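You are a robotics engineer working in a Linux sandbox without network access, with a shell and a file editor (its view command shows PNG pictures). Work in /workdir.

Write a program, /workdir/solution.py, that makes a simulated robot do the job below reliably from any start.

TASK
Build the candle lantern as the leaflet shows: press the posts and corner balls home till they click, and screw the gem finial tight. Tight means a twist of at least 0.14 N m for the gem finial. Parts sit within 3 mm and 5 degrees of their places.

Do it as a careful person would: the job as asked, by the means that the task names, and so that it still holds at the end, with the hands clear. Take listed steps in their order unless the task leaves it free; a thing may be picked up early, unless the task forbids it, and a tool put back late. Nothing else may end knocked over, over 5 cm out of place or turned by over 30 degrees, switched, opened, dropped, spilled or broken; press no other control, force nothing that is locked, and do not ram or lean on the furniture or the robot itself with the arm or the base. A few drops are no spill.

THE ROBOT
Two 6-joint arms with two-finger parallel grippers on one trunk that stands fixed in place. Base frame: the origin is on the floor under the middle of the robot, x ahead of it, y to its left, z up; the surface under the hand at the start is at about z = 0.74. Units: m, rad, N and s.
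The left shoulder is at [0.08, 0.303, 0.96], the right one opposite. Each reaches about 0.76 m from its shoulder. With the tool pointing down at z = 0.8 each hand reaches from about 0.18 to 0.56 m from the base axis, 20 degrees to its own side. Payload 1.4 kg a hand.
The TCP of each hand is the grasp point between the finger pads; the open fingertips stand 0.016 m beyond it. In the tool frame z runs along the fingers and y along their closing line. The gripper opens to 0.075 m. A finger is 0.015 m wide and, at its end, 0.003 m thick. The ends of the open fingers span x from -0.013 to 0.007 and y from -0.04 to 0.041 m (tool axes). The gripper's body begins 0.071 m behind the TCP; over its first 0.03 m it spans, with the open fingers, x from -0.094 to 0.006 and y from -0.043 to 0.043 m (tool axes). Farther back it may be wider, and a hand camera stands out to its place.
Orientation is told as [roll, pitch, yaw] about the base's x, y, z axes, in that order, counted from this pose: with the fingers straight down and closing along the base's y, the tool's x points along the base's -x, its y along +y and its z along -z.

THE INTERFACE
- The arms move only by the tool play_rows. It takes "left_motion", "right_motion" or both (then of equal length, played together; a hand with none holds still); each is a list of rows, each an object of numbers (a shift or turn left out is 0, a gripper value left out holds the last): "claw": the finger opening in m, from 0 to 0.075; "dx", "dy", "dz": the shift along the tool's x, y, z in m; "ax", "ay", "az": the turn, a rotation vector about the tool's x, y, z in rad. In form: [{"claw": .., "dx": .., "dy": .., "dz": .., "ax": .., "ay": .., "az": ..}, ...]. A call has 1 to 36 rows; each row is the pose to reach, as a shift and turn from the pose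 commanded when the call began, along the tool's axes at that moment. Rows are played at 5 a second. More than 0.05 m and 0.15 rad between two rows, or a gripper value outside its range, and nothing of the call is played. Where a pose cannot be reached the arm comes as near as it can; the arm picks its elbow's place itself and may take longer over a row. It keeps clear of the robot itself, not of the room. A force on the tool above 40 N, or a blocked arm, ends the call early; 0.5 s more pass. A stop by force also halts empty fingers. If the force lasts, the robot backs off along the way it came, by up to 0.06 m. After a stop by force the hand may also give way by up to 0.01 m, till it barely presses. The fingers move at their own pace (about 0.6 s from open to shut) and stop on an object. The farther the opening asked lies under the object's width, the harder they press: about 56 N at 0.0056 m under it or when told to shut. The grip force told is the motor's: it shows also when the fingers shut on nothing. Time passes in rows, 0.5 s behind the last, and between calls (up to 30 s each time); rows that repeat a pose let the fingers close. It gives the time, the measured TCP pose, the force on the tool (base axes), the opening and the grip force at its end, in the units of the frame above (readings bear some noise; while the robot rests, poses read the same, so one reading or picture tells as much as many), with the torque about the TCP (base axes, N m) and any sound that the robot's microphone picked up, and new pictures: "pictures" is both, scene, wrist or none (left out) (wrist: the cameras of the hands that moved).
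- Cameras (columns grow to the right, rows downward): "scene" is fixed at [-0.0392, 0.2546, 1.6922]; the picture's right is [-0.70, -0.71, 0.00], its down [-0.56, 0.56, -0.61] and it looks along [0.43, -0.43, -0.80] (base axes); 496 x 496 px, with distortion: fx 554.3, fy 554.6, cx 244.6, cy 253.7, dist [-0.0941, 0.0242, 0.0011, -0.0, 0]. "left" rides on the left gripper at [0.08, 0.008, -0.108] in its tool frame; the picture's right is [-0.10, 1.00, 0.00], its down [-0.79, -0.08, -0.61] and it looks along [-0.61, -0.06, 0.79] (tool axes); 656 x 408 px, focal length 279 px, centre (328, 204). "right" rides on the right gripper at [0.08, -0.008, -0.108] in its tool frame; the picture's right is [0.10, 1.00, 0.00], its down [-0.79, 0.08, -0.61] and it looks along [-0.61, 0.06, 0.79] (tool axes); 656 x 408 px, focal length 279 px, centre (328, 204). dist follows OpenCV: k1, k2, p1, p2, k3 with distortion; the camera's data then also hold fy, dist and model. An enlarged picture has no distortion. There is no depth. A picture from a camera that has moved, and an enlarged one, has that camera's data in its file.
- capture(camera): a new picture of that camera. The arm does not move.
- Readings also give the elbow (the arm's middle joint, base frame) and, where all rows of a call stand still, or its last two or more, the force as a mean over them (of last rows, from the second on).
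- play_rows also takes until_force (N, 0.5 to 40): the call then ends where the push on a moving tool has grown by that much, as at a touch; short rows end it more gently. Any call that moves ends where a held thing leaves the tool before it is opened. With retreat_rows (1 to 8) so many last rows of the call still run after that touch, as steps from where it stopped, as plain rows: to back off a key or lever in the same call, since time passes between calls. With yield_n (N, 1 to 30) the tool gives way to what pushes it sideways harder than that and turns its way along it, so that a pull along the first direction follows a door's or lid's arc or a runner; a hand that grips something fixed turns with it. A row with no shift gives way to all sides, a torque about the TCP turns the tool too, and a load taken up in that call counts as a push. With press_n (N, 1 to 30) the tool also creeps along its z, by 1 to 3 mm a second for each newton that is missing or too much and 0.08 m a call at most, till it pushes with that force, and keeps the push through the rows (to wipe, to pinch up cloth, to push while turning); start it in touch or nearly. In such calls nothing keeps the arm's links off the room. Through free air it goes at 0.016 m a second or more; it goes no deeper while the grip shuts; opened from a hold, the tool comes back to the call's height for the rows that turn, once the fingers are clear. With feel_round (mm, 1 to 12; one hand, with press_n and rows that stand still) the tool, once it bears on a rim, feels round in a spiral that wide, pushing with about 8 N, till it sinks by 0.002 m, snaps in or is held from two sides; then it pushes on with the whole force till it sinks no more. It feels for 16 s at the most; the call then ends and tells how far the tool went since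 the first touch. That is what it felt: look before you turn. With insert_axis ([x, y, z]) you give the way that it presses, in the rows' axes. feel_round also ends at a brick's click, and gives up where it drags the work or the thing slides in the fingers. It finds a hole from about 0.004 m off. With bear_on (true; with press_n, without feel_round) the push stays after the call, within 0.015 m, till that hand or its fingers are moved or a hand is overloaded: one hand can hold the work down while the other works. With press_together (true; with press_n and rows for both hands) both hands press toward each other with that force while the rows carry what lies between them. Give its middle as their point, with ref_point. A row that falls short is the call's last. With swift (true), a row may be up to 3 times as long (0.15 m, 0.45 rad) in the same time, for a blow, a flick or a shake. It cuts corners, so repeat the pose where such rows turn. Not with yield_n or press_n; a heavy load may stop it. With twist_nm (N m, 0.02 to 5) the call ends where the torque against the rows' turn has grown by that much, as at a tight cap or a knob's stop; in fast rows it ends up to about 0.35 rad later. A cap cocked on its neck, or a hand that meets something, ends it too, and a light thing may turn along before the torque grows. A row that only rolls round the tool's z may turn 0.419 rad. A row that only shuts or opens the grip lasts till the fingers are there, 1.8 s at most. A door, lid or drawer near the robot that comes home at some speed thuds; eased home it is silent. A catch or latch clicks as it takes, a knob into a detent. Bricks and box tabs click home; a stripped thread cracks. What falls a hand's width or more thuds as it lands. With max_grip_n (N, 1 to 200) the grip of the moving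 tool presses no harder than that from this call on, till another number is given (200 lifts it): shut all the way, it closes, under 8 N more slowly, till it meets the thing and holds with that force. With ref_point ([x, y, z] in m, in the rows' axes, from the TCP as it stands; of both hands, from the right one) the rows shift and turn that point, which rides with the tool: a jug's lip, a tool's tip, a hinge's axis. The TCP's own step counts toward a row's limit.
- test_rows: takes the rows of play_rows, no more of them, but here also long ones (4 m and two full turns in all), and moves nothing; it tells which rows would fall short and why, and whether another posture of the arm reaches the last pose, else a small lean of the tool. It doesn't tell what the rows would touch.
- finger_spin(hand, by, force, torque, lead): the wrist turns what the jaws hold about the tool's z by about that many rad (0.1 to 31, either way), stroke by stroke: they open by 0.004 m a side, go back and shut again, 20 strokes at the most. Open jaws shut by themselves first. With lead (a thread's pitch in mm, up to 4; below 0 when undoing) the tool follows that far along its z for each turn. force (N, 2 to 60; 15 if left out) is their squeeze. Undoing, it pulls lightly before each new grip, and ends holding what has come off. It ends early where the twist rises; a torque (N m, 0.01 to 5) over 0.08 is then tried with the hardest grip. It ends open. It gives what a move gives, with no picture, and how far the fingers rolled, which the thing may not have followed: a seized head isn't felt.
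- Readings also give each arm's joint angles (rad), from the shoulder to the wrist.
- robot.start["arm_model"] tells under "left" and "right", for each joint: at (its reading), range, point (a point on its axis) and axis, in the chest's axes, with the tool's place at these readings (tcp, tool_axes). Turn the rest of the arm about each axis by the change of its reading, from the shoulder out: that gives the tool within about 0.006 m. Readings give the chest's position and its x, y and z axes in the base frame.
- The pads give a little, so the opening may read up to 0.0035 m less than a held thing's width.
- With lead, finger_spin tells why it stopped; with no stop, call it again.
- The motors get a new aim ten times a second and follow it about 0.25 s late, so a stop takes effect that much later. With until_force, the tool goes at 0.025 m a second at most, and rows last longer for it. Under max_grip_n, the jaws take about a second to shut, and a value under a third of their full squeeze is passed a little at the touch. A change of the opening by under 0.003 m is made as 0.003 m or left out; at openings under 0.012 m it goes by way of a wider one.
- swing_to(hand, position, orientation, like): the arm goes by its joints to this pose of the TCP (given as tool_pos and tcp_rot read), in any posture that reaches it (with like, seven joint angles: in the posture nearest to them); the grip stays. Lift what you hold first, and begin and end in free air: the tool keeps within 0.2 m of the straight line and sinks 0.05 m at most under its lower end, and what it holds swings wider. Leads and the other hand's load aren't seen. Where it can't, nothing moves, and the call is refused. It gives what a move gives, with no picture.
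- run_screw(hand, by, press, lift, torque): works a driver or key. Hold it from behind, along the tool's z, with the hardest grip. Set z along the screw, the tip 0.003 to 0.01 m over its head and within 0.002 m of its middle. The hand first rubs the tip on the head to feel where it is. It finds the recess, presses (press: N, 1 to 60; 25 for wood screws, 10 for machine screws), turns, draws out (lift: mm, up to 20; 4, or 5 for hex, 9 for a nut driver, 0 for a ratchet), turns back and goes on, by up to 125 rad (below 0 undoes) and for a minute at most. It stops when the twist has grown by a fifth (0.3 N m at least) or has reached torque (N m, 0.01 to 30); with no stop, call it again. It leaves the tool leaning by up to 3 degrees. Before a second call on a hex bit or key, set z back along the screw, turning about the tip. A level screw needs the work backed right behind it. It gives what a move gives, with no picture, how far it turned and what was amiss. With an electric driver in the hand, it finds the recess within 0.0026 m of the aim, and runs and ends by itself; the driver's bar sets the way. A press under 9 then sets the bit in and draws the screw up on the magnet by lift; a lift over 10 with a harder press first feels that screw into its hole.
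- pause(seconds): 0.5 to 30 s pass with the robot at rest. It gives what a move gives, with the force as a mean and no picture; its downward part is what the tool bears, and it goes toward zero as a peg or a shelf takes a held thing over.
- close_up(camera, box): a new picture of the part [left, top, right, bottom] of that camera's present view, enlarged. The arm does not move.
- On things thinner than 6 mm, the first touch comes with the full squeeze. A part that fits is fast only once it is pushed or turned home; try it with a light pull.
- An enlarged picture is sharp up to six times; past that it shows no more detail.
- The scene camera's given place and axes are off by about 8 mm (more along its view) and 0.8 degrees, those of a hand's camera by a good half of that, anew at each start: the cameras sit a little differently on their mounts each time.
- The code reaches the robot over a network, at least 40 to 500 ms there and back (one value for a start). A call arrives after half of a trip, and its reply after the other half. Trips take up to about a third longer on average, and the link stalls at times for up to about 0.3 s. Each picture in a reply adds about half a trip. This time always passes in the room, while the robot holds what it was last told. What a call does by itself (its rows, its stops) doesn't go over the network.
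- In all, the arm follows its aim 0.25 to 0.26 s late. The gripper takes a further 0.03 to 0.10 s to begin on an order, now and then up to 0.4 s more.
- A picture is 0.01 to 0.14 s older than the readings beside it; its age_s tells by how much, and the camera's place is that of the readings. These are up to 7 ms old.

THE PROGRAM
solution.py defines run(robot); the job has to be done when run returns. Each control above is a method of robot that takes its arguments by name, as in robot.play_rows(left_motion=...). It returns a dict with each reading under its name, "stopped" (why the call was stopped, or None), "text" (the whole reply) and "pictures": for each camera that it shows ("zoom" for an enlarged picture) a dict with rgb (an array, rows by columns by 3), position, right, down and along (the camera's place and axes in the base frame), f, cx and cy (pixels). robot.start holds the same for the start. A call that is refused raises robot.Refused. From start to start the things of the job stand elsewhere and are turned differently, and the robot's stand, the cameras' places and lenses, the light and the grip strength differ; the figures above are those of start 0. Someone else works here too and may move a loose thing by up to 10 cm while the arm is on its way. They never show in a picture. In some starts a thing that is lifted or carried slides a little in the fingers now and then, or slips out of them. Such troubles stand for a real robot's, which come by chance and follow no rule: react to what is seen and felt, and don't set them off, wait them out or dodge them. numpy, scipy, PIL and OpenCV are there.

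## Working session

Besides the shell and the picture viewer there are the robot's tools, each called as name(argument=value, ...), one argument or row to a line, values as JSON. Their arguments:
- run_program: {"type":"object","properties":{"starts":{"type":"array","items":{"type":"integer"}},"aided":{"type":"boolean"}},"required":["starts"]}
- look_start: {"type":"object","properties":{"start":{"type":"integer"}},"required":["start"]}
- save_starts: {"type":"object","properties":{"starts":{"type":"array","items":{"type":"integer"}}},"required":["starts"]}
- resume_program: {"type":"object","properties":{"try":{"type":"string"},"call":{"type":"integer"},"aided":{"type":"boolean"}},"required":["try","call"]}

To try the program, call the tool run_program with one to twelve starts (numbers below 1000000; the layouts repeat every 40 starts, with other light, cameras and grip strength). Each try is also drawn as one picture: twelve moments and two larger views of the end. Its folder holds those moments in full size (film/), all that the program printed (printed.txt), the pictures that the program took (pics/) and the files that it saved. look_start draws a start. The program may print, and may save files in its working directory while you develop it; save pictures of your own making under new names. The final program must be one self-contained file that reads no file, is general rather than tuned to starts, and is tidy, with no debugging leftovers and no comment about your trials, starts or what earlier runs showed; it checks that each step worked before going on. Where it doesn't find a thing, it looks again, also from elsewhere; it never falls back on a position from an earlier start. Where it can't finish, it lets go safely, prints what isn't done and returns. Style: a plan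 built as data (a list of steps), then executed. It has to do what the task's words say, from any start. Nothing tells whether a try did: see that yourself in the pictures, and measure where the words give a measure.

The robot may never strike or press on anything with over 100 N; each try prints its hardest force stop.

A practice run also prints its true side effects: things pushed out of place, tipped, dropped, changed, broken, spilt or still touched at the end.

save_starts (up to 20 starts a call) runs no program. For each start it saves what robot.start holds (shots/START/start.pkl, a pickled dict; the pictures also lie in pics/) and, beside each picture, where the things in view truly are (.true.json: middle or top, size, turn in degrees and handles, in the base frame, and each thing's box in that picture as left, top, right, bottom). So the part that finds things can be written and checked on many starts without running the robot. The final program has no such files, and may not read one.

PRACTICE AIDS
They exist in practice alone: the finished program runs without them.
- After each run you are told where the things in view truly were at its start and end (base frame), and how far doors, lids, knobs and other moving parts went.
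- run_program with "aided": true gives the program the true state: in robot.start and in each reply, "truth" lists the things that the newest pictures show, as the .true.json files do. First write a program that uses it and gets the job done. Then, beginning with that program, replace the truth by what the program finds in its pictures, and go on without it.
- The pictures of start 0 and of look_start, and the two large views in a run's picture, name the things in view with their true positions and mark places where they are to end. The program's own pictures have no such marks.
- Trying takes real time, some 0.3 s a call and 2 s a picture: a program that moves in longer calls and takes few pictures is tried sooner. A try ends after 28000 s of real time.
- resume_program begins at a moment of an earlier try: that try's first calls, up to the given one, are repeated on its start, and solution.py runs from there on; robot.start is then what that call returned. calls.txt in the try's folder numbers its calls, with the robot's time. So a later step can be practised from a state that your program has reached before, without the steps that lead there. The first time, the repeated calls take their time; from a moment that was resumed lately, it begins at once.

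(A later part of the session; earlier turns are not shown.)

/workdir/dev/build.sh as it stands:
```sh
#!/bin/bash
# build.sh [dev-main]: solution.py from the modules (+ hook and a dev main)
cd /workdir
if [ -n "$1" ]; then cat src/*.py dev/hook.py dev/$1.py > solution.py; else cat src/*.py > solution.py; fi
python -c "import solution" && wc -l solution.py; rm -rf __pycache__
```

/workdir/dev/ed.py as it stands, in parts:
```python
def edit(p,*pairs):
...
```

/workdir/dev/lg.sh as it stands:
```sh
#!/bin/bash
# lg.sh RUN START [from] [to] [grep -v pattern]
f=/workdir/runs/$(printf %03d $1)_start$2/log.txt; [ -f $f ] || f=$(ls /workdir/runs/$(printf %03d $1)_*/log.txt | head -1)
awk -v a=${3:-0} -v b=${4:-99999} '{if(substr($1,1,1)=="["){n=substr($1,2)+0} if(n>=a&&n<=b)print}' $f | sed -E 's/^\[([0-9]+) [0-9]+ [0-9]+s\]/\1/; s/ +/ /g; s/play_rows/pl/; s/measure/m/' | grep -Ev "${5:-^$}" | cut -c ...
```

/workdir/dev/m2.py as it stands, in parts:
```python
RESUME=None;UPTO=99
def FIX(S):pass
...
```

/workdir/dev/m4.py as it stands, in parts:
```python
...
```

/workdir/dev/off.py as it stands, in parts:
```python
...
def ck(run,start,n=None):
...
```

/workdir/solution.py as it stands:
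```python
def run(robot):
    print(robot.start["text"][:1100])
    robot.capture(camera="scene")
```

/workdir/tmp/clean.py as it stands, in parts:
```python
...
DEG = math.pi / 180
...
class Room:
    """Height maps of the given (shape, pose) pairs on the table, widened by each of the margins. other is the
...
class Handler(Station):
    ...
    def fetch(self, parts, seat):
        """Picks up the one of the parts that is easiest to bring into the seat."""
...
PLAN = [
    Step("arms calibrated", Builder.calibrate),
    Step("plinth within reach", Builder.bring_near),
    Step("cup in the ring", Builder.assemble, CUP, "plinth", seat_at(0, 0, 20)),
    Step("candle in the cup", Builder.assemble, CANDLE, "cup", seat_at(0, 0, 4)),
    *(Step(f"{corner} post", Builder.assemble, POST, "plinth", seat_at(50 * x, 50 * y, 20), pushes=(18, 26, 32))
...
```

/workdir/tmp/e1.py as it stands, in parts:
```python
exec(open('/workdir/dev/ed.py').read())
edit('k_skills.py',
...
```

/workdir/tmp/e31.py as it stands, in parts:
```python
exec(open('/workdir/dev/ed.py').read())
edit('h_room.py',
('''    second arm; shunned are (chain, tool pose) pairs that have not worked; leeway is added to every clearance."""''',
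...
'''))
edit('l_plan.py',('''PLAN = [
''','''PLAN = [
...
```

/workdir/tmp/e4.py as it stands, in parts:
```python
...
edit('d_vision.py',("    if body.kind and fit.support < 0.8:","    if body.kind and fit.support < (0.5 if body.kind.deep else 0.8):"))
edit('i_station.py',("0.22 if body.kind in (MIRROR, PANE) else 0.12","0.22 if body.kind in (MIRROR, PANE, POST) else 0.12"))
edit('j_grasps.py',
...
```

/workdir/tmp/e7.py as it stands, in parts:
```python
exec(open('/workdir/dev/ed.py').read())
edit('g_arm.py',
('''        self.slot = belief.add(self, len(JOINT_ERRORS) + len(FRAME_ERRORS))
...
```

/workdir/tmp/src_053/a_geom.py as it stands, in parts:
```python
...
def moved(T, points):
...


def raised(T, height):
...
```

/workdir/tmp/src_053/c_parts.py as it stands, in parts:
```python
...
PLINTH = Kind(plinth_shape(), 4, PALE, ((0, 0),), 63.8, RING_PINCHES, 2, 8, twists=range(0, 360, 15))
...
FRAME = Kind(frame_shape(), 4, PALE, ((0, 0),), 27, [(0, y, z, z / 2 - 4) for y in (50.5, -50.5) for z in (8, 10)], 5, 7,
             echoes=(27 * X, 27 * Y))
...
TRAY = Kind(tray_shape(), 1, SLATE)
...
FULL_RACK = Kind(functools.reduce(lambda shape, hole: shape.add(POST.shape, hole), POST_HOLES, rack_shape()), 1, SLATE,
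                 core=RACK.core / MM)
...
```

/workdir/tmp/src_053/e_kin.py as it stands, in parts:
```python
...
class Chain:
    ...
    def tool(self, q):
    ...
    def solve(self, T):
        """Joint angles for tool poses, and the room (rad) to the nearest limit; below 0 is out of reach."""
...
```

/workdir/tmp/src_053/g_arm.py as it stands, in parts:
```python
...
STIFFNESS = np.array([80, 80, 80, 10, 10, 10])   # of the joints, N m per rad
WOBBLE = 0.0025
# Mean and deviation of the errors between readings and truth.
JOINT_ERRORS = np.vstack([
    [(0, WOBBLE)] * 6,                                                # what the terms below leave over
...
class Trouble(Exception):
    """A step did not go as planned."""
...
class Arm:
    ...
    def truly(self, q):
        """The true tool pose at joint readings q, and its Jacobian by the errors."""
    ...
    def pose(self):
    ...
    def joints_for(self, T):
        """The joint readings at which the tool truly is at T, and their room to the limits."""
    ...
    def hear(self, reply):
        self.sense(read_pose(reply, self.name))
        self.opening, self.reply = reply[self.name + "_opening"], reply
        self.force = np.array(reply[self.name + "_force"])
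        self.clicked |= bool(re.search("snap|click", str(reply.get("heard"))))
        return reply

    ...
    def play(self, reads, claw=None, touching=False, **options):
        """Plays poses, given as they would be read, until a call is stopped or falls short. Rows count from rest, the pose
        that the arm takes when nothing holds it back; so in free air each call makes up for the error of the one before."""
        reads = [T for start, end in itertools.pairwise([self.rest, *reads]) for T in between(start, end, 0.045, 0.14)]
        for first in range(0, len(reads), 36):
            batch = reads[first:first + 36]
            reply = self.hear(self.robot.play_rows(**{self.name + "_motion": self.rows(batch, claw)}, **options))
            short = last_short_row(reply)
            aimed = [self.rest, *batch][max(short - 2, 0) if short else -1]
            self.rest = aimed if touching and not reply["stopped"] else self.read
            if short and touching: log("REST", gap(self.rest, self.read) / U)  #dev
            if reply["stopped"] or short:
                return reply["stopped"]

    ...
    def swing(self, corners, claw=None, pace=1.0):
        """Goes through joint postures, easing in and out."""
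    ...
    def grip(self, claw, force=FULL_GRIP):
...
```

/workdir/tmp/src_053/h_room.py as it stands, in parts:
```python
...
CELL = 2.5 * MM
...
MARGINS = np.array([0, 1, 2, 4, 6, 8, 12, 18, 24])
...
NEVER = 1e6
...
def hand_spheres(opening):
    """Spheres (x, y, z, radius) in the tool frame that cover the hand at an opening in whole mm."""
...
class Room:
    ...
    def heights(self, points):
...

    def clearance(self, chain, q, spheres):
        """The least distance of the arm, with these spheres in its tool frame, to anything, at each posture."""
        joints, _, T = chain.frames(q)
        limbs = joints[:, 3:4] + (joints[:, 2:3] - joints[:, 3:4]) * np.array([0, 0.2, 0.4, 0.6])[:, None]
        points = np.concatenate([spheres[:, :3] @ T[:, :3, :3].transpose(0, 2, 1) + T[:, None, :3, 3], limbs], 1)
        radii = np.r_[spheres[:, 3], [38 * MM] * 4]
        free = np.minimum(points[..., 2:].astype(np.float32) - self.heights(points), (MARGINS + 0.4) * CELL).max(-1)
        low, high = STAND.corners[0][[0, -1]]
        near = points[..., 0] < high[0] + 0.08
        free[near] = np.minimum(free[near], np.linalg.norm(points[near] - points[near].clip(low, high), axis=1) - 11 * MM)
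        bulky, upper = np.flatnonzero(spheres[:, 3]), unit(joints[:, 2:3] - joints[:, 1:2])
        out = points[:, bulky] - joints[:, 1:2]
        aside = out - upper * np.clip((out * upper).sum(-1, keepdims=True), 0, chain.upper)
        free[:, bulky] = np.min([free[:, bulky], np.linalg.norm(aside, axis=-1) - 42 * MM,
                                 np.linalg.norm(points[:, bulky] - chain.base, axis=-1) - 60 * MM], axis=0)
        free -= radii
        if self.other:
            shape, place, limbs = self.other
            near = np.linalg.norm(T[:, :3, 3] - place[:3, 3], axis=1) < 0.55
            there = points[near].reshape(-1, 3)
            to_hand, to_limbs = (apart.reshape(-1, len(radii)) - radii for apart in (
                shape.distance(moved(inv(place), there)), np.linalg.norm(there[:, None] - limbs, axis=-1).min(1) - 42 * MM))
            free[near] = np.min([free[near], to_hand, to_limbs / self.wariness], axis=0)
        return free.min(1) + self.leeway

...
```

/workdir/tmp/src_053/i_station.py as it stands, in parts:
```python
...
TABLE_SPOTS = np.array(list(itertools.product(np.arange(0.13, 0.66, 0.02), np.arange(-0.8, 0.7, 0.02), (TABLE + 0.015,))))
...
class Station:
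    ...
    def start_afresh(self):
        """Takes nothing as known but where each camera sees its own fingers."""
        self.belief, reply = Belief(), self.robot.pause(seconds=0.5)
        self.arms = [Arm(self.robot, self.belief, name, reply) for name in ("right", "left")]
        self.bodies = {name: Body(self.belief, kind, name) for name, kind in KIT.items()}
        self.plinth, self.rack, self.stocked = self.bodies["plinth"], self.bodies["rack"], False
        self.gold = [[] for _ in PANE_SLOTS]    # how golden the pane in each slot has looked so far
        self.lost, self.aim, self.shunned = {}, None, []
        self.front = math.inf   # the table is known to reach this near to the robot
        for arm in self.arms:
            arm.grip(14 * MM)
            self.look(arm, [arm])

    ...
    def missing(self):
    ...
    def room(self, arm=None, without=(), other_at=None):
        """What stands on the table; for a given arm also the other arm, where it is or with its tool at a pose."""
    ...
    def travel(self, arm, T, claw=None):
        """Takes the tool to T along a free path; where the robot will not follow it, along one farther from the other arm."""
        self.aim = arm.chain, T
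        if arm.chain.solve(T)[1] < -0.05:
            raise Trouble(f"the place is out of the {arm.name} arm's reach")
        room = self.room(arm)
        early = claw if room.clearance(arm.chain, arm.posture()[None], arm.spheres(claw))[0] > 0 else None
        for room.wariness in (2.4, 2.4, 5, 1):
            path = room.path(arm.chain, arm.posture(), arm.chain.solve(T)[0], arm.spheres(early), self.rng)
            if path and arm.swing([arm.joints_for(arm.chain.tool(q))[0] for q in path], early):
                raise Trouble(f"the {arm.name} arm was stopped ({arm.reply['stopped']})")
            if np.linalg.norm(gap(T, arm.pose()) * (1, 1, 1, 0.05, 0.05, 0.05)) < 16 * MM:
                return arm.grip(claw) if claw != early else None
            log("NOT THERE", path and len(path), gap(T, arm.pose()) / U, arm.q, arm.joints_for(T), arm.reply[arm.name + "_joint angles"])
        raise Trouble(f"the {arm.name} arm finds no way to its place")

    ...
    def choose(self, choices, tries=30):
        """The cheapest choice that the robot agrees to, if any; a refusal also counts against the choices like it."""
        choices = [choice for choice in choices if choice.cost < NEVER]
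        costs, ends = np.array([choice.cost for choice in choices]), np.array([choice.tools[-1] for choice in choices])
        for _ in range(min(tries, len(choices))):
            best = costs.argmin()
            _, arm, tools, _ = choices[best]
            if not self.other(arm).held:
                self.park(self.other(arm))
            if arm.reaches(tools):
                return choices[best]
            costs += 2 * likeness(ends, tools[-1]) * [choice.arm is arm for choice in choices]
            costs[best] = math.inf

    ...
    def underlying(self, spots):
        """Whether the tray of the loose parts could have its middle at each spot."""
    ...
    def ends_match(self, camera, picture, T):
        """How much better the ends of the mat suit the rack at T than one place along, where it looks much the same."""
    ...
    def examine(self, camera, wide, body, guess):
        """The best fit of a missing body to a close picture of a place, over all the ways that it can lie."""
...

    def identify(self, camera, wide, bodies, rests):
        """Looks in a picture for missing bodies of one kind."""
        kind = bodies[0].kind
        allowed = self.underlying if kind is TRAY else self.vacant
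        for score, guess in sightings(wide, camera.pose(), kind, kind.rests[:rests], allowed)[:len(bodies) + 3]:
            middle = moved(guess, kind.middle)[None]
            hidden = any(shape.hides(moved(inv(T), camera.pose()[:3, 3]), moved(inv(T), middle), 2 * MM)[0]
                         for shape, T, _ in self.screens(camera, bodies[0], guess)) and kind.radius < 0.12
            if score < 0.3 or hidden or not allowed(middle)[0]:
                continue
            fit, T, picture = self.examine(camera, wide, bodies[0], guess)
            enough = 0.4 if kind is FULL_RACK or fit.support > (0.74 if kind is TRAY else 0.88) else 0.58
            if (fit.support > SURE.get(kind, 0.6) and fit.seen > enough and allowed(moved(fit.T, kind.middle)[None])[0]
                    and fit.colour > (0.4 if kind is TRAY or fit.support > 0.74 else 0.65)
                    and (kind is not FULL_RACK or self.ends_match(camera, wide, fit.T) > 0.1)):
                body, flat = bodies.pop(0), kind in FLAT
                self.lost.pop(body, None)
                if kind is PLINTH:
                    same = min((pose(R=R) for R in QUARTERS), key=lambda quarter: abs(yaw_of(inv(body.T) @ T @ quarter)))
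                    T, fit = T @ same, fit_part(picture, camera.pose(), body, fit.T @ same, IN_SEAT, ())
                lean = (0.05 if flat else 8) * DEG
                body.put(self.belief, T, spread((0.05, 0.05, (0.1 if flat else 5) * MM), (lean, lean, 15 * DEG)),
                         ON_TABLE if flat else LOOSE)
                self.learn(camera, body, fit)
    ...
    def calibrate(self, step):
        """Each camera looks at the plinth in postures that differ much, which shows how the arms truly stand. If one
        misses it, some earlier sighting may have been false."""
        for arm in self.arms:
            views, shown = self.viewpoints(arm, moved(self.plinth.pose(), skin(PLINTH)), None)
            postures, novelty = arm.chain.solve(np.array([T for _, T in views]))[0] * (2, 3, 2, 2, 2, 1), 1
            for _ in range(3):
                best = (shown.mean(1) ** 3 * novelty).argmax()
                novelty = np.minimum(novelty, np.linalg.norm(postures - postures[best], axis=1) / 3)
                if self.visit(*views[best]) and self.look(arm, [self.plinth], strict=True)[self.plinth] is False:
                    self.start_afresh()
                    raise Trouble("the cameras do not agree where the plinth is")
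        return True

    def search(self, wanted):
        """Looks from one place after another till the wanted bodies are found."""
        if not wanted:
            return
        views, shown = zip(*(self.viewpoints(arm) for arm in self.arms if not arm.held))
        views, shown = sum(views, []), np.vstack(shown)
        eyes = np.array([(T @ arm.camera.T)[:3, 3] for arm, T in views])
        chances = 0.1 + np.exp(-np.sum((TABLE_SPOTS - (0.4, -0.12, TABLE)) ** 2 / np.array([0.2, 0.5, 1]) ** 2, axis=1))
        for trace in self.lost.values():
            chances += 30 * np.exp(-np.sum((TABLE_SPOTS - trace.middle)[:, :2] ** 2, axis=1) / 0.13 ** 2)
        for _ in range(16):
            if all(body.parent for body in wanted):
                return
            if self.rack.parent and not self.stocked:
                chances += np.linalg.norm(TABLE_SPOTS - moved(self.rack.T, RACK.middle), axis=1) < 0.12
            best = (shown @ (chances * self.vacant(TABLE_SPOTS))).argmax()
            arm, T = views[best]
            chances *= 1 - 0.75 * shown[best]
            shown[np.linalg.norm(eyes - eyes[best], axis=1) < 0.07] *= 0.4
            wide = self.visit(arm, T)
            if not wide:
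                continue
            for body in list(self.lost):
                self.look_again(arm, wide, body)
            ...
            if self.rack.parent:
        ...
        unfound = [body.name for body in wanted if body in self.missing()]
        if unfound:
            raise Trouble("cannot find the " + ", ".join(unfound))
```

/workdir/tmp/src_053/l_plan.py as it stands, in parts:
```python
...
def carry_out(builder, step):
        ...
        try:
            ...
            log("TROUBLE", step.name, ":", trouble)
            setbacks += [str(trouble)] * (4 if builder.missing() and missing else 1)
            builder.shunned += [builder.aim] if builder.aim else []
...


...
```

```bash
cd /workdir && python - <<'E'
exec(open('/workdir/dev/ed.py').read())
edit('h_room.py',
('''    def clearance(self, chain, q, spheres):''','''    def headroom(self, points):
        """How far each point is from what stands on the table, as far as the margins tell."""
        return np.minimum(points[..., 2:].astype(np.float32) - self.heights(points), (MARGINS + 0.4) * CELL).max(-1)

    def admits(self, tool):
        """Whether the body and the camera of a hand are clear of what stands on the table, with the tool at a pose."""
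        bulk = hand_spheres(0)[hand_spheres(0)[:, 3] > 0]
        return (self.headroom(moved(tool, bulk[:, :3])) - bulk[:, 3]).min() > 2 * MM

    def clearance(self, chain, q, spheres):'''),
('''        free = np.minimum(points[..., 2:].astype(np.float32) - self.heights(points), (MARGINS + 0.4) * CELL).max(-1)
        low''','''        free = self.headroom(points)
        low'''))
edit('g_arm.py',
('''WOBBLE = 0.0025
''','''WOBBLE = 0.0025
STRAIN = 0.8    # N m; a torque beyond what the joints' friction shows
'''),
('''        self.force = np.array(reply[self.name + "_force"])
''','''        self.force, self.strained = np.array(reply[self.name + "_force"]), np.linalg.norm(reply[self.name + "_torque"]) > STRAIN
'''),
('''self.rest = aimed if touching and not reply["stopped"] else self.read''','''self.rest = aimed if (touching or self.strained) and not reply["stopped"] else self.read'''))
edit('i_station.py',
('''        self.lost, self.aim, self.shunned = {}, None, []
''','''        self.lost, self.aim, self.shunned = {}, None, []
        self.calibrated, self.fruitless = False, 0
'''),
('''        """Takes the tool to T along a free path; where the robot will not follow it, along one farther from the other arm."""
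''','''        """Takes the tool to T along a free path; where the robot will not follow it, along one farther from the other arm.
        A hand that is held back goes out the way that it came."""
'''),
('''            if path and arm.swing([arm.joints_for(arm.chain.tool(q))[0] for q in path], early):
                raise Trouble(f"the {arm.name} arm was stopped ({arm.reply['stopped']})")
            if np.linalg.norm(gap(T, arm.pose()) * (1, 1, 1, 0.05, 0.05, 0.05)) < 16 * MM:
                return arm.grip(claw) if claw != early else None
''','''            corners = [arm.q, *(arm.joints_for(arm.chain.tool(q))[0] for q in path or ())]
            if path and arm.swing(corners[1:], early):
                raise Trouble(f"the {arm.name} arm was stopped ({arm.reply['stopped']})")
            if np.linalg.norm(gap(T, arm.pose()) * (1, 1, 1, 0.05, 0.05, 0.05)) < 16 * MM:
                return arm.grip(claw) if claw != early else None
            if path and arm.strained:
                arm.swing(corners[-2::-1])
                raise Trouble(f"the {arm.name} hand has come up against something")
'''),
('''        choices = [choice for choice in choices if choice.cost < NEVER]
''','''        room = self.room()
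        choices = [choice for choice in choices if choice.cost < NEVER and room.admits(choice.tools[0])]
'''),
('''    def identify(self, camera, wide, bodies, rests):''','''    def mistaken(self, camera, wide, kind, fit):
        """Plinth and frame are much alike, but the frame's shape suits the frame far better than it suits the plinth."""
        frame = self.bodies["frame"]
        if kind is PLINTH and frame in self.missing():
            return self.examine(camera, wide, frame, fit.T)[0].support > 0.75
        return kind is FRAME and fit.support < 0.75 and self.plinth in self.missing()

    def identify(self, camera, wide, bodies, rests):'''),
('''(0.74 if kind is TRAY else 0.88)''','''(0.61 if kind is TRAY else 0.88)'''),
('''                    and (kind is not FULL_RACK or self.ends_match(camera, wide, fit.T) > 0.1)):''',
 '''                    and (kind is not FULL_RACK or self.ends_match(camera, wide, fit.T) > 0.1)
                    and not self.mistaken(camera, wide, kind, fit)):'''),
('''                    raise Trouble("the cameras do not agree where the plinth is")
        return True
''','''                    raise Trouble("the cameras do not agree where the plinth is")
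        self.calibrated = True
        return True
'''),
('''        """Looks from one place after another till the wanted bodies are found."""
''','''        """Looks from one place after another till the wanted bodies are found. If that fails twice before anything has
        been touched, some sighting may have been false."""
'''),
('''        if unfound:
            raise''','''        if unfound:
            self.fruitless += 1
            if self.fruitless == 2 and not self.calibrated:
                self.start_afresh()
            raise'''))
edit('l_plan.py',('(4 if builder.missing()','(3 if builder.missing()'))
E
grep -n "\.force\b" src/*.py; grep -n "def sightings" -A32 src/d_vision.py; grep -n "^FRAME\|^PLINTH\|^TRAY\|^FLAT" -A2 src/c_parts.py
python - <<'E'
import glob,re,numpy as np
for f in sorted(glob.glob('/workdir/runs/04[6-9]_*/log.txt')+glob.glob('/workdir/runs/05*/log.txt')):
    for l in open(f):
        m=re.search(r'play_rows . (\d+) \[(.*?)\] (.*?)F\[(.*?)\] T\[(.*?)\]',l)
        if m and np.linalg.norm(np.array(m[5].split(),float))>.7:print(f.split('/')[-2],re.sub(' +',' ',l)[:140].strip())
E
```

```text
src/g_arm.py:150:        self.force, self.strained = np.array(reply[self.name + "_force"]), np.linalg.norm(reply[self.name + "_torque"]) > STRAIN
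220:def sightings(picture, camera, kind, rests, allowed):
221-    """(score, pose) of the best places on the table at which the picture shows such a thing, for each way to lie."""
222-    eye, axes = camera[:3, 3], camera[:3, :3]
223-    size = kind.radius * picture.f / (1.15 * (eye[2] - TABLE))
224-    slack = int(np.clip(2 ** round(math.log2(size / 9)), 1, 8))
225-    floor = TABLE + (0 if kind in FLAT else MAT / 2)
226-    pixels = np.mgrid[0:picture.width:slack, 0:picture.height:slack].reshape(2, -1).T
227-    rays, tiles = picture.rays(pixels) @ axes.T, np.floor(pixels / (0.4 * picture.f)) @ [1, 100]
228-    found = []
229-    for number, rest in enumerate(rests):
230-        spots = eye + rays * (floor + moved(rest, kind.middle)[2] - eye[2]) / np.minimum(rays[:, 2:], -0.05)
231-        usable = allowed(spots)
232-        for tile in np.unique(tiles[usable]):
233-            here = spots[usable & (tiles == tile)]
234-            shifts = np.float32((here - here.mean(0)) @ axes)[:, None]
235-            for yaw in kind.yaws(rest, 1.3 * slack / min(size, 90)):
236-                T = pose(here.mean(0), (yawed(yaw) @ rest)[:3, :3]) @ pose(-kind.middle)
237-                score = placings(picture, inv(camera) @ T, kind, shifts, slack)
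238-                for _ in range(3):
239-                    best = score.argmax()
240-                    found.append((score[best], number, pose(here[best] - here.mean(0)) @ T))
241-                    score[np.linalg.norm(here - here[best], axis=1) < 0.7 * kind.radius] = 0
242-    kept = []
243-    for score, number, T in sorted(found, key=lambda entry: -entry[0])[:300]:
244-        middle = moved(T, kind.middle)
245-        if score > 0 and all(number != n or np.linalg.norm(middle - m) > 0.7 * kind.radius for _, _, n, m in kept):
246-            kept.append((score, T, number, middle))
247-    return [entry[:2] for entry in kept]
248-
249-
250-def placings(picture, view, kind, shifts, slack):
251-    """How well edges and colour match a thing at this pose in the camera's frame, for each of the shifts."""
252-    core, score = np.float32(moved(view, kind.core)), np.zeros(len(shifts))
180:PLINTH = Kind(plinth_shape(), 4, PALE, ((0, 0),), 63.8, RING_PINCHES, 2, 8, twists=range(0, 360, 15))
181:PLINTH.turns = PLINTH.turns[:1]     # it keeps its heading when it is moved
182-CUP = Kind(cup_shape(), 0, GOLD, ((0, 0), (180, 24), (90, 26)), 52, [(0, 0, 18, 0)], 9, 5)
183-CANDLE = Kind(candle_shape(), 0, PALE, ((0, 0), (90, 19), (21, 3)), 38, [(0, 0, 33, 0), (0, 0, 14, 0.5)], 9, 21)
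--
187:FRAME = Kind(frame_shape(), 4, PALE, ((0, 0),), 27, [(0, y, z, z / 2 - 4) for y in (50.5, -50.5) for z in (8, 10)], 5, 7,
188-             echoes=(27 * X, 27 * Y))
189-BALL = Kind(ball_shape(), 0, GREY, ((0, 9),), 23, [(0, 0, 0, 0)], 4.5, 8, (0, -14, 14, -28, 28), drop=2)
--
196:TRAY = Kind(tray_shape(), 1, SLATE)
197-RACK = Kind(rack_shape(), 1, SLATE, core=list(itertools.product(range(-130, 131, 30), (-24, 30, 55, 178), (8,))))
198-FULL_RACK = Kind(functools.reduce(lambda shape, hole: shape.add(POST.shape, hole), POST_HOLES, rack_shape()), 1, SLATE,
--
203:FLAT = (PLINTH, TRAY, RACK, FULL_RACK)
046_start120 [692 678 165s] play_rows l 4 [21.37 1.03 18.47 7.78 -2.65 -3.58] F[ 0. -5. 4.] T[ 1.02 -0.33 0.42] w2.3
046_start120 [702 685 167s] play_rows l 3 [10.14 0.05 6.27 4.13 -0.51 -0.9 ] F[-1. -3. 6.] T[ 1.16 -0.46 0.45] w2.5
046_start120 [703 688 167s] play_rows l 13 [-5.99 0.17 -5.16 -3.03 0.42 2.21] F[ 4. -9. 1.] T[ 0.77 -0.19 0.27] w2.1
046_start127 [611 710 155s] play_rows r 4 [ 8.94 0.16 13.37 0.15 -0.11 0.23] F[ 0. -1. 10.] T[-0.05 0.75 0.01] w2.1
046_start127 [660 739 162s] play_rows r 3 [ 8.32 0.88 12.12 -0.04 -0.24 -0.19] F[ 2. 1. 10.] T[-0.08 0.79 -0.06] w2.1
046_start127 [690 759 167s] play_rows r 3 [ 7.98 0.29 10.87 -0.58 0.46 -0.29] F[ 2. -0. 10.] T[-0.1 0.72 -0.04] w2.1
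048_start138 [475 549 105s] play_rows r 5 [15.74 -0.1 15.12 -0.19 -0.01 -0.03] F[-0. -3. 9.] T[-0.57 0.42 0.06] w2.2
052_start176 [652 806 162s] play_rows r 5 [15.57 -1.94 14.34 0.07 -0.43 0.27] F[-2. -1. 8.] T[0. 0.78 0.03] w2.2
052_start184 [686 689 162s] play_rows r 4 [15.81 1.05 14.32 0.04 -1.21 0.27] F[-3. -0. 8.] T[-0.3 0.78 0.01] w2.0
```

```bash
cd /workdir && python - <<'E'
exec(open('/workdir/dev/ed.py').read())
edit('g_arm.py',('''        self.force, self.strained = np.array(reply[self.name + "_force"]), np.linalg.norm(reply[self.name + "_torque"]) > STRAIN
''','''        self.strained = np.linalg.norm(reply[self.name + "_torque"]) > STRAIN
'''))
edit('i_station.py',('def mistaken(self, camera, wide, kind, fit):','def mistaken(self, camera, wide, kind, guess, support):'),
('self.examine(camera, wide, frame, fit.T)[0]','self.examine(camera, wide, frame, guess)[0]'),
('kind is FRAME and fit.support < 0.75','kind is FRAME and support < 0.75'),
('self.mistaken(camera, wide, kind, fit))','self.mistaken(camera, wide, kind, guess, fit.support))'))
E
cat > tmp/v4.py <<'E'
exec(open('/workdir/dev/off.py').read())
S=ck(54,30,450)
# the lantern where it stood when the camera met the post
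S.plinth.T=pose((0.403-0.386+S.plinth.T[0,3],0.026+0.016+S.plinth.T[1,3],S.plinth.T[2,3]),S.plinth.T[:3,:3])
for a in S.arms:a.strained=False;a.reaches=lambda p:True
S.park=lambda a:None
S.pick=lambda arm,part,grasp,gape,slant:print('PICK',arm.name,part.name,'tilt %.0f'%(math.acos(-(part.pose()@grasp)[2,2])/DEG))
step=PLAN[8]
for on in (False,True):
    keep=Room.admits
    if not on:Room.admits=lambda s,t:True
    t=time.time();S.fetch([S.bodies['mirror']],S.plinth.pose()@step.seat);print(time.time()-t);Room.admits=keep
E
python tmp/v4.py; grep FETCH tmp/log.txt; python dev/final.py tmp/clean.py; sed 's#^RESUME=None;UPTO=99#RESUME=None;UPTO=1#' dev/m2.py > dev/m4.py; dev/build.sh m4
```

```text
PICK left mirror tilt 48
2.2875657081604004
PICK left mirror tilt 48
0.40454936027526855
[450 0 2s] FETCH mirror left cost 14.1 tilt 48 [29.12  0.   91.5 ] slant 0 MEM 131
[450 0 3s] FETCH mirror left cost 14.1 tilt 48 [29.12  0.   91.5 ] slant 0
unused local calibrate step
unused local bring_near step
2636 lines; longest 130 ; over 130: 0
2763 solution.py
```

```bash
cd /workdir && cat >> tmp/v4.py <<'E'
T=pose((0.3799,0.2576,0.8921),Rotation.from_euler('xyz',[-0.017,-1.091,1.527]).as_matrix()@FINGERS_DOWN)
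arm=S.arms[0];Tt=arm.truly(arm.chain.solve(T)[0])[0];room=S.room()
print([ (d,bool(room.admits(raised(Tt,d*MM)))) for d in (-15,0,10,20,30,40)])
E
python tmp/v4.py | tail -1
```

```text
[(-15, False), (0, False), (10, False), (20, False), (30, True), (40, True)]
```

run_program(
  starts=[38,78,118,158,30,70],
)

```text
start 38: the program ran to its end; ended at 118 s after 79 calls; force stops 0; side effects: none; picture: runs/057_start38/film.png
truly, at the start (base frame, m): lantern plinth middle [0.409, 0.245, 0.753], turned 1.0 degrees; mirror pane middle [0.282, 0.512, 0.797], turned -84.0 degrees; lattice pane middle [0.35, 0.519, 0.797], turned -84.0 degrees; lattice pane middle [0.417, 0.526, 0.797], turned -84.0 degrees; lattice pane middle [0.485, 0.534, 0.797], turned -84.0 degrees; candle cup middle [0.315, 0.092, 0.76], turned -21.0 degrees; battery candle middle [0.269, 0.012, 0.781], turned -12.0 degrees; top frame middle [0.434, 0.083, 0.759], turned -6.0 degrees; lantern roof middle [0.561, -0.212, 0.766], turned 71.0 degrees; grooved post middle [0.297, 0.393, 0.808], turned -84.0 degrees; grooved post middle [0.364, 0.4, 0.808], turned -84.0 degrees; grooved post middle [0.432, 0.407, 0.808], turned -84.0 degrees; grooved post middle [0.499, 0.415, 0.808], turned -84.0 degrees; gem finial middle [0.3, -0.148, 0.76], turned 32.0 degrees; corner ball middle [0.255, 0.07, 0.758], turned -8.0 degrees; corner ball middle [0.368, -0.176, 0.75], turned -3.0 degrees
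truly, at the end (base frame, m): lantern plinth middle [0.409, 0.245, 0.753], turned 1.0 degrees; mirror pane middle [0.282, 0.512, 0.797], turned -84.0 degrees; lattice pane middle [0.35, 0.519, 0.797], turned -84.0 degrees; lattice pane middle [0.417, 0.526, 0.797], turned -84.0 degrees; lattice pane middle [0.485, 0.534, 0.797], turned -84.0 degrees; candle cup middle [0.315, 0.092, 0.76], turned -21.0 degrees; battery candle middle [0.269, 0.012, 0.781], turned -12.0 degrees; top frame middle [0.434, 0.083, 0.759], turned -6.0 degrees; lantern roof middle [0.561, -0.212, 0.766], turned 71.0 degrees; grooved post middle [0.297, 0.393, 0.808], turned -84.0 degrees; grooved post middle [0.364, 0.4, 0.808], turned -84.0 degrees; grooved post middle [0.432, 0.407, 0.808], turned -84.0 degrees; grooved post middle [0.499, 0.415, 0.808], turned -84.0 degrees; gem finial middle [0.3, -0.148, 0.76], turned 32.0 degrees; corner ball middle [0.255, 0.07, 0.758], turned -8.0 degrees; corner ball middle [0.368, -0.176, 0.75], turned -3.0 degrees
calls 79 done 1

start 78: the program ran to its end; ended at 140 s after 100 calls; force stops 0; side effects: none; picture: runs/057_start78/film.png
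truly, at the start (base frame, m): lantern plinth middle [0.409, 0.245, 0.753], turned 1.0 degrees; mirror pane middle [0.282, 0.512, 0.797], turned -84.0 degrees; lattice pane middle [0.35, 0.519, 0.797], turned -84.0 degrees; lattice pane middle [0.417, 0.527, 0.797], turned -84.0 degrees; lattice pane middle [0.485, 0.534, 0.797], turned -84.0 degrees; candle cup middle [0.315, 0.092, 0.76], turned -21.0 degrees; battery candle middle [0.269, 0.012, 0.781], turned -11.0 degrees; top frame middle [0.433, 0.083, 0.759], turned -6.0 degrees; lantern roof middle [0.561, -0.212, 0.766], turned 71.0 degrees; grooved post middle [0.297, 0.393, 0.808], turned -84.0 degrees; grooved post middle [0.364, 0.4, 0.808], turned -84.0 degrees; grooved post middle [0.432, 0.407, 0.808], turned -84.0 degrees; grooved post middle [0.499, 0.415, 0.808], turned -84.0 degrees; gem finial middle [0.3, -0.148, 0.76], turned 32.0 degrees; corner ball middle [0.255, 0.07, 0.758], turned -8.0 degrees; corner ball middle [0.368, -0.176, 0.75], turned -3.0 degrees
truly, at the end (base frame, m): lantern plinth middle [0.409, 0.245, 0.753], turned 1.0 degrees; mirror pane middle [0.282, 0.512, 0.797], turned -84.0 degrees; lattice pane middle [0.35, 0.519, 0.797], turned -84.0 degrees; lattice pane middle [0.417, 0.527, 0.797], turned -84.0 degrees; lattice pane middle [0.485, 0.534, 0.797], turned -84.0 degrees; candle cup middle [0.315, 0.092, 0.76], turned -21.0 degrees; battery candle middle [0.269, 0.012, 0.781], turned -11.0 degrees; top frame middle [0.433, 0.083, 0.759], turned -6.0 degrees; lantern roof middle [0.561, -0.212, 0.766], turned 71.0 degrees; grooved post middle [0.297, 0.393, 0.808], turned -84.0 degrees; grooved post middle [0.364, 0.4, 0.808], turned -84.0 degrees; grooved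 post middle [0.432, 0.407, 0.808], turned -84.0 degrees; grooved post middle [0.499, 0.415, 0.808], turned -84.0 degrees; corner ball middle [0.255, 0.07, 0.758], turned -8.0 degrees; pane board middle [0.395, 0.484, 0.758], turned -84.0 degrees
calls 100 done 1

start 118: the program ran to its end; ended at 156 s after 87 calls; force stops 0; side effects: none; picture: runs/057_start118/film.png
truly, at the start (base frame, m): lantern plinth middle [0.409, 0.245, 0.753], turned 1.0 degrees; mirror pane middle [0.282, 0.512, 0.797], turned -84.0 degrees; lattice pane middle [0.35, 0.519, 0.797], turned -84.0 degrees; lattice pane middle [0.417, 0.526, 0.797], turned -84.0 degrees; lattice pane middle [0.485, 0.534, 0.797], turned -84.0 degrees; candle cup middle [0.315, 0.092, 0.76], turned -21.0 degrees; battery candle middle [0.269, 0.012, 0.781], turned -12.0 degrees; top frame middle [0.434, 0.083, 0.759], turned -6.0 degrees; lantern roof middle [0.561, -0.212, 0.766], turned 71.0 degrees; grooved post middle [0.297, 0.393, 0.808], turned -84.0 degrees; grooved post middle [0.364, 0.4, 0.808], turned -84.0 degrees; grooved post middle [0.432, 0.407, 0.808], turned -84.0 degrees; grooved post middle [0.499, 0.415, 0.808], turned -84.0 degrees; gem finial middle [0.3, -0.148, 0.76], turned 32.0 degrees; corner ball middle [0.255, 0.07, 0.758], turned -8.0 degrees; corner ball middle [0.368, -0.176, 0.75], turned -3.0 degrees
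truly, at the end (base frame, m): lantern plinth middle [0.409, 0.245, 0.753], turned 1.0 degrees; lattice pane middle [0.35, 0.519, 0.797], turned -84.0 degrees; lattice pane middle [0.417, 0.526, 0.797], turned -84.0 degrees; lattice pane middle [0.485, 0.534, 0.797], turned -84.0 degrees; battery candle middle [0.269, 0.012, 0.781], turned -12.0 degrees; top frame middle [0.434, 0.083, 0.759], turned -6.0 degrees; lantern roof middle [0.561, -0.212, 0.766], turned 71.0 degrees; grooved post middle [0.297, 0.393, 0.808], turned -84.0 degrees; grooved post middle [0.364, 0.4, 0.808], turned -84.0 degrees; grooved post middle [0.432, 0.407, 0.808], turned -84.0 degrees; grooved post middle [0.499, 0.415, 0.808], turned -84.0 degrees; gem finial middle [0.3, -0.148, 0.76], turned 32.0 degrees; corner ball middle [0.368, -0.176, 0.75], turned -3.0 degrees; corner ball middle [0.439, -0.084, 0.758], turned -9.0 degrees; corner ball middle [0.379, -0.059, 0.758], turned -7.0 degrees; pane board middle [0.395, 0.484, 0.758], turned -84.0 degrees
calls 87 done 1

start 158: the program ran to its end; ended at 125 s after 83 calls; force stops 0; side effects: none; picture: runs/057_start158/film.png
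truly, at the start (base frame, m): lantern plinth middle [0.409, 0.245, 0.753], turned 1.0 degrees; mirror pane middle [0.282, 0.512, 0.797], turned -84.0 degrees; lattice pane middle [0.35, 0.519, 0.797], turned -84.0 degrees; lattice pane middle [0.417, 0.527, 0.797], turned -84.0 degrees; lattice pane middle [0.485, 0.534, 0.797], turned -84.0 degrees; candle cup middle [0.315, 0.092, 0.76], turned -21.0 degrees; battery candle middle [0.269, 0.012, 0.781], turned -11.0 degrees; top frame middle [0.433, 0.083, 0.759], turned -6.0 degrees; lantern roof middle [0.561, -0.212, 0.766], turned 71.0 degrees; grooved post middle [0.297, 0.393, 0.808], turned -84.0 degrees; grooved post middle [0.364, 0.4, 0.808], turned -84.0 degrees; grooved post middle [0.432, 0.407, 0.808], turned -84.0 degrees; grooved post middle [0.499, 0.415, 0.808], turned -84.0 degrees; gem finial middle [0.3, -0.148, 0.76], turned 32.0 degrees; corner ball middle [0.255, 0.07, 0.758], turned -8.0 degrees; corner ball middle [0.368, -0.176, 0.75], turned -3.0 degrees
truly, at the end (base frame, m): lantern plinth middle [0.409, 0.245, 0.753], turned 1.0 degrees; mirror pane middle [0.282, 0.512, 0.797], turned -84.0 degrees; lattice pane middle [0.35, 0.519, 0.797], turned -84.0 degrees; lattice pane middle [0.417, 0.527, 0.797], turned -84.0 degrees; lattice pane middle [0.485, 0.534, 0.797], turned -84.0 degrees; candle cup middle [0.315, 0.092, 0.76], turned -21.0 degrees; battery candle middle [0.269, 0.012, 0.781], turned -11.0 degrees; top frame middle [0.433, 0.083, 0.759], turned -6.0 degrees; grooved post middle [0.297, 0.393, 0.808], turned -84.0 degrees; grooved post middle [0.364, 0.4, 0.808], turned -84.0 degrees; grooved post middle [0.432, 0.407, 0.808], turned -84.0 degrees; grooved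 post middle [0.499, 0.415, 0.808], turned -84.0 degrees; gem finial middle [0.3, -0.148, 0.76], turned 32.0 degrees; corner ball middle [0.255, 0.07, 0.758], turned -8.0 degrees; corner ball middle [0.368, -0.176, 0.75], turned -3.0 degrees; corner ball middle [0.439, -0.084, 0.758], turned -9.0 degrees
calls 83 done 1

start 30: the program ran to its end; ended at 230 s after 138 calls; force stops 0; side effects: none; picture: runs/057_start30/film.png
truly, at the start (base frame, m): lantern plinth middle [0.483, 0.028, 0.753], turned -131.0 degrees; mirror pane middle [0.379, 0.316, 0.797], turned -88.0 degrees; lattice pane middle [0.447, 0.318, 0.797], turned -88.0 degrees; lattice pane middle [0.515, 0.321, 0.797], turned -88.0 degrees; lattice pane middle [0.583, 0.323, 0.797], turned -88.0 degrees; candle cup middle [0.381, -0.135, 0.76], turned 54.0 degrees; battery candle middle [0.379, -0.323, 0.781], turned -163.0 degrees; top frame middle [0.558, -0.165, 0.759], turned -89.0 degrees; lantern roof middle [0.591, -0.302, 0.774], turned -89.0 degrees; grooved post middle [0.385, 0.196, 0.808], turned -88.0 degrees; grooved post middle [0.453, 0.198, 0.808], turned -88.0 degrees; grooved post middle [0.521, 0.201, 0.808], turned -88.0 degrees; grooved post middle [0.589, 0.203, 0.808], turned -88.0 degrees; gem finial middle [0.492, -0.35, 0.76], turned -124.0 degrees; corner ball middle [0.385, -0.265, 0.758], turned 82.0 degrees; corner ball middle [0.415, -0.194, 0.758], turned 3.0 degrees
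truly, at the end (base frame, m): lantern plinth middle [0.483, 0.028, 0.753], turned -131.0 degrees; mirror pane middle [0.379, 0.316, 0.797], turned -88.0 degrees; lattice pane middle [0.447, 0.318, 0.797], turned -88.0 degrees; lattice pane middle [0.515, 0.321, 0.797], turned -88.0 degrees; lattice pane middle [0.583, 0.323, 0.797], turned -88.0 degrees; candle cup middle [0.381, -0.135, 0.76], turned 54.0 degrees; battery candle middle [0.379, -0.323, 0.781], turned -163.0 degrees; top frame middle [0.558, -0.165, 0.759], turned -89.0 degrees; lantern roof middle [0.591, -0.302, 0.774], turned -89.0 degrees; grooved post middle [0.385, 0.196, 0.808], turned -88.0 degrees; grooved post middle [0.453, 0.198, 0.808], turned -88.0 degrees; grooved post middle [0.521, 0.201, 0.808], turned -88.0 degrees; grooved post middle [0.589, 0.203, 0.808], turned -88.0 degrees; gem finial middle [0.492, -0.35, 0.76], turned -124.0 degrees; corner ball middle [0.385, -0.265, 0.758], turned 82.0 degrees; corner ball middle [0.415, -0.194, 0.758], turned 3.0 degrees
calls 138 done 1

start 70: the program ran to its end; ended at 147 s after 70 calls; force stops 0; side effects: none; picture: runs/057_start70/film.png
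truly, at the start (base frame, m): lantern plinth middle [0.483, 0.028, 0.753], turned -131.0 degrees; mirror pane middle [0.379, 0.316, 0.797], turned -88.0 degrees; lattice pane middle [0.447, 0.318, 0.797], turned -88.0 degrees; lattice pane middle [0.515, 0.321, 0.797], turned -88.0 degrees; lattice pane middle [0.583, 0.323, 0.797], turned -88.0 degrees; candle cup middle [0.381, -0.135, 0.76], turned 54.0 degrees; battery candle middle [0.379, -0.323, 0.781], turned -163.0 degrees; top frame middle [0.557, -0.166, 0.759], turned -89.0 degrees; lantern roof middle [0.591, -0.302, 0.774], turned -89.0 degrees; grooved post middle [0.385, 0.196, 0.808], turned -88.0 degrees; grooved post middle [0.453, 0.198, 0.808], turned -88.0 degrees; grooved post middle [0.521, 0.201, 0.808], turned -88.0 degrees; grooved post middle [0.589, 0.203, 0.808], turned -88.0 degrees; gem finial middle [0.492, -0.35, 0.76], turned -124.0 degrees; corner ball middle [0.385, -0.265, 0.758], turned 82.0 degrees; corner ball middle [0.415, -0.194, 0.758], turned 3.0 degrees
truly, at the end (base frame, m): lantern plinth middle [0.483, 0.028, 0.753], turned -131.0 degrees; mirror pane middle [0.379, 0.316, 0.797], turned -88.0 degrees; lattice pane middle [0.447, 0.318, 0.797], turned -88.0 degrees; lattice pane middle [0.515, 0.321, 0.797], turned -88.0 degrees; lattice pane middle [0.583, 0.323, 0.797], turned -88.0 degrees; candle cup middle [0.381, -0.135, 0.76], turned 54.0 degrees; battery candle middle [0.379, -0.323, 0.781], turned -163.0 degrees; top frame middle [0.557, -0.166, 0.759], turned -89.0 degrees; lantern roof middle [0.591, -0.302, 0.774], turned -89.0 degrees; grooved post middle [0.385, 0.196, 0.808], turned -88.0 degrees; grooved post middle [0.453, 0.198, 0.808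], turned -88.0 degrees; grooved post middle [0.521, 0.201, 0.808], turned -88.0 degrees; grooved post middle [0.589, 0.203, 0.808], turned -88.0 degrees; gem finial middle [0.492, -0.35, 0.76], turned -124.0 degrees; corner ball middle [0.385, -0.265, 0.758], turned 82.0 degrees; corner ball middle [0.415, -0.194, 0.758], turned 3.0 degrees
calls 70 done 1
```

```bash
cd /workdir && for s in 38 78 118 158 30 70; do echo "== $s"; W=100 dev/lg.sh 57 $s 0 999 | grep -E "examine (plinth|frame|tray) sup 0\.[4-9]|TROUBLE| tray room" | cut -c1-90; done; dev/build.sh m2
```

```text
== 38
14 examine plinth sup 0.42 seen 0.93 col 0.77 [0.44 0.09 0.74] tilt 1/0 MEM 271
15 examine plinth sup 0.68 seen 0.64 col 1.00 [0.41 0.24 0.74] tilt 2/0 MEM 343
16 examine frame sup 0.58 seen 0.57 col 1.00 [0.4 0.22 0.76] tilt 1/0
24 examine frame sup 0.93 seen 0.44 col 1.00 [0.43 0.08 0.76] tilt 0/0
40 examine tray sup 0.76 seen 0.68 col 0.66 [ 0.38 -0.01 0.76] tilt 0/0
78 tray room [384. -25.4 756. ] yaw -3 tilt 0
== 78
10 examine plinth sup 0.40 seen 0.47 col 0.67 [0.43 0.1 0.71] tilt 7/0 MEM 299
23 examine plinth sup 0.73 seen 0.84 col 0.97 [0.4 0.24 0.74] tilt 2/0
24 examine frame sup 0.60 seen 0.87 col 1.00 [0.4 0.24 0.76] tilt 2/2
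26 examine frame sup 0.89 seen 0.45 col 1.00 [0.43 0.09 0.76] tilt 0/0 MEM 375
48 examine tray sup 0.75 seen 0.67 col 0.69 [ 0.39 -0.01 0.76] tilt 0/0
99 tray room [383.4 -26.4 756. ] yaw -3 tilt 0
== 118
10 examine plinth sup 0.42 seen 0.46 col 0.50 [0.43 0.1 0.74] tilt 3/0 MEM 293
15 examine plinth sup 0.44 seen 0.77 col 0.73 [0.44 0.09 0.73] tilt 1/0 MEM 358
23 examine plinth sup 0.72 seen 0.86 col 0.97 [0.4 0.24 0.74] tilt 2/0
24 examine frame sup 0.50 seen 0.89 col 1.00 [0.4 0.24 0.76] tilt 1/1
25 examine frame sup 0.90 seen 0.51 col 1.00 [0.43 0.09 0.76] tilt 0/0
45 examine tray sup 0.75 seen 0.67 col 0.69 [ 0.39 -0.01 0.76] tilt 0/0
86 tray room [381.6 -25.3 756.1] yaw -3 tilt 0
== 158
10 examine plinth sup 0.48 seen 0.89 col 0.73 [0.44 0.09 0.74] tilt 1/0 MEM 276
18 examine plinth sup 0.69 seen 0.93 col 0.97 [0.39 0.25 0.74] tilt 2/0
19 examine frame sup 0.52 seen 0.87 col 1.00 [0.39 0.24 0.76] tilt 2/2
28 examine frame sup 0.94 seen 0.50 col 1.00 [0.43 0.09 0.76] tilt 0/0
47 examine tray sup 0.76 seen 0.66 col 0.66 [ 0.38 -0.01 0.76] tilt 0/0
82 tray room [380.3 -27.4 756.1] yaw -3 tilt 0
== 30
16 examine plinth sup 0.65 seen 0.93 col 0.97 [0.48 0.01 0.73] tilt 3/0
17 examine frame sup 0.50 seen 0.89 col 1.00 [0.47 0.01 0.75] tilt 3/3
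65 examine tray sup 0.61 seen 0.46 col 0.50 [ 0.52 -0.22 0.75] tilt 0/0
77 examine frame sup 0.93 seen 0.75 col 1.00 [ 0.56 -0.17 0.76] tilt 0/0
== 70
14 examine plinth sup 0.70 seen 0.93 col 0.97 [0.47 0.02 0.74] tilt 3/0 MEM 342
15 examine frame sup 0.58 seen 0.90 col 0.97 [0.47 0.01 0.75] tilt 3/3
31 examine tray sup 0.70 seen 0.46 col 0.67 [ 0.51 -0.22 0.76] tilt 0/0
44 examine frame sup 0.90 seen 0.88 col 0.93 [ 0.56 -0.16 0.76] tilt 0/0
69 tray room [ 511.5 -221.7 756. ] yaw 1 tilt 0
2763 solution.py
```

```bash
cd /workdir && python - <<'E'
exec(open('/workdir/dev/ed.py').read())
edit('i_station.py',('(0.61 if kind is TRAY else 0.88)','(0.58 if kind is TRAY else 0.88)'),
('''            best = (shown @ (chances''','''            if [body.kind for body in self.missing()] == [TRAY]:
                chances += self.underlying(TABLE_SPOTS)
            best = (shown @ (chances'''))
E
python dev/final.py tmp/clean.py; dev/build.sh m2
```

```text
unused local calibrate step
unused local bring_near step
2638 lines; longest 130 ; over 130: 0
2765 solution.py
```

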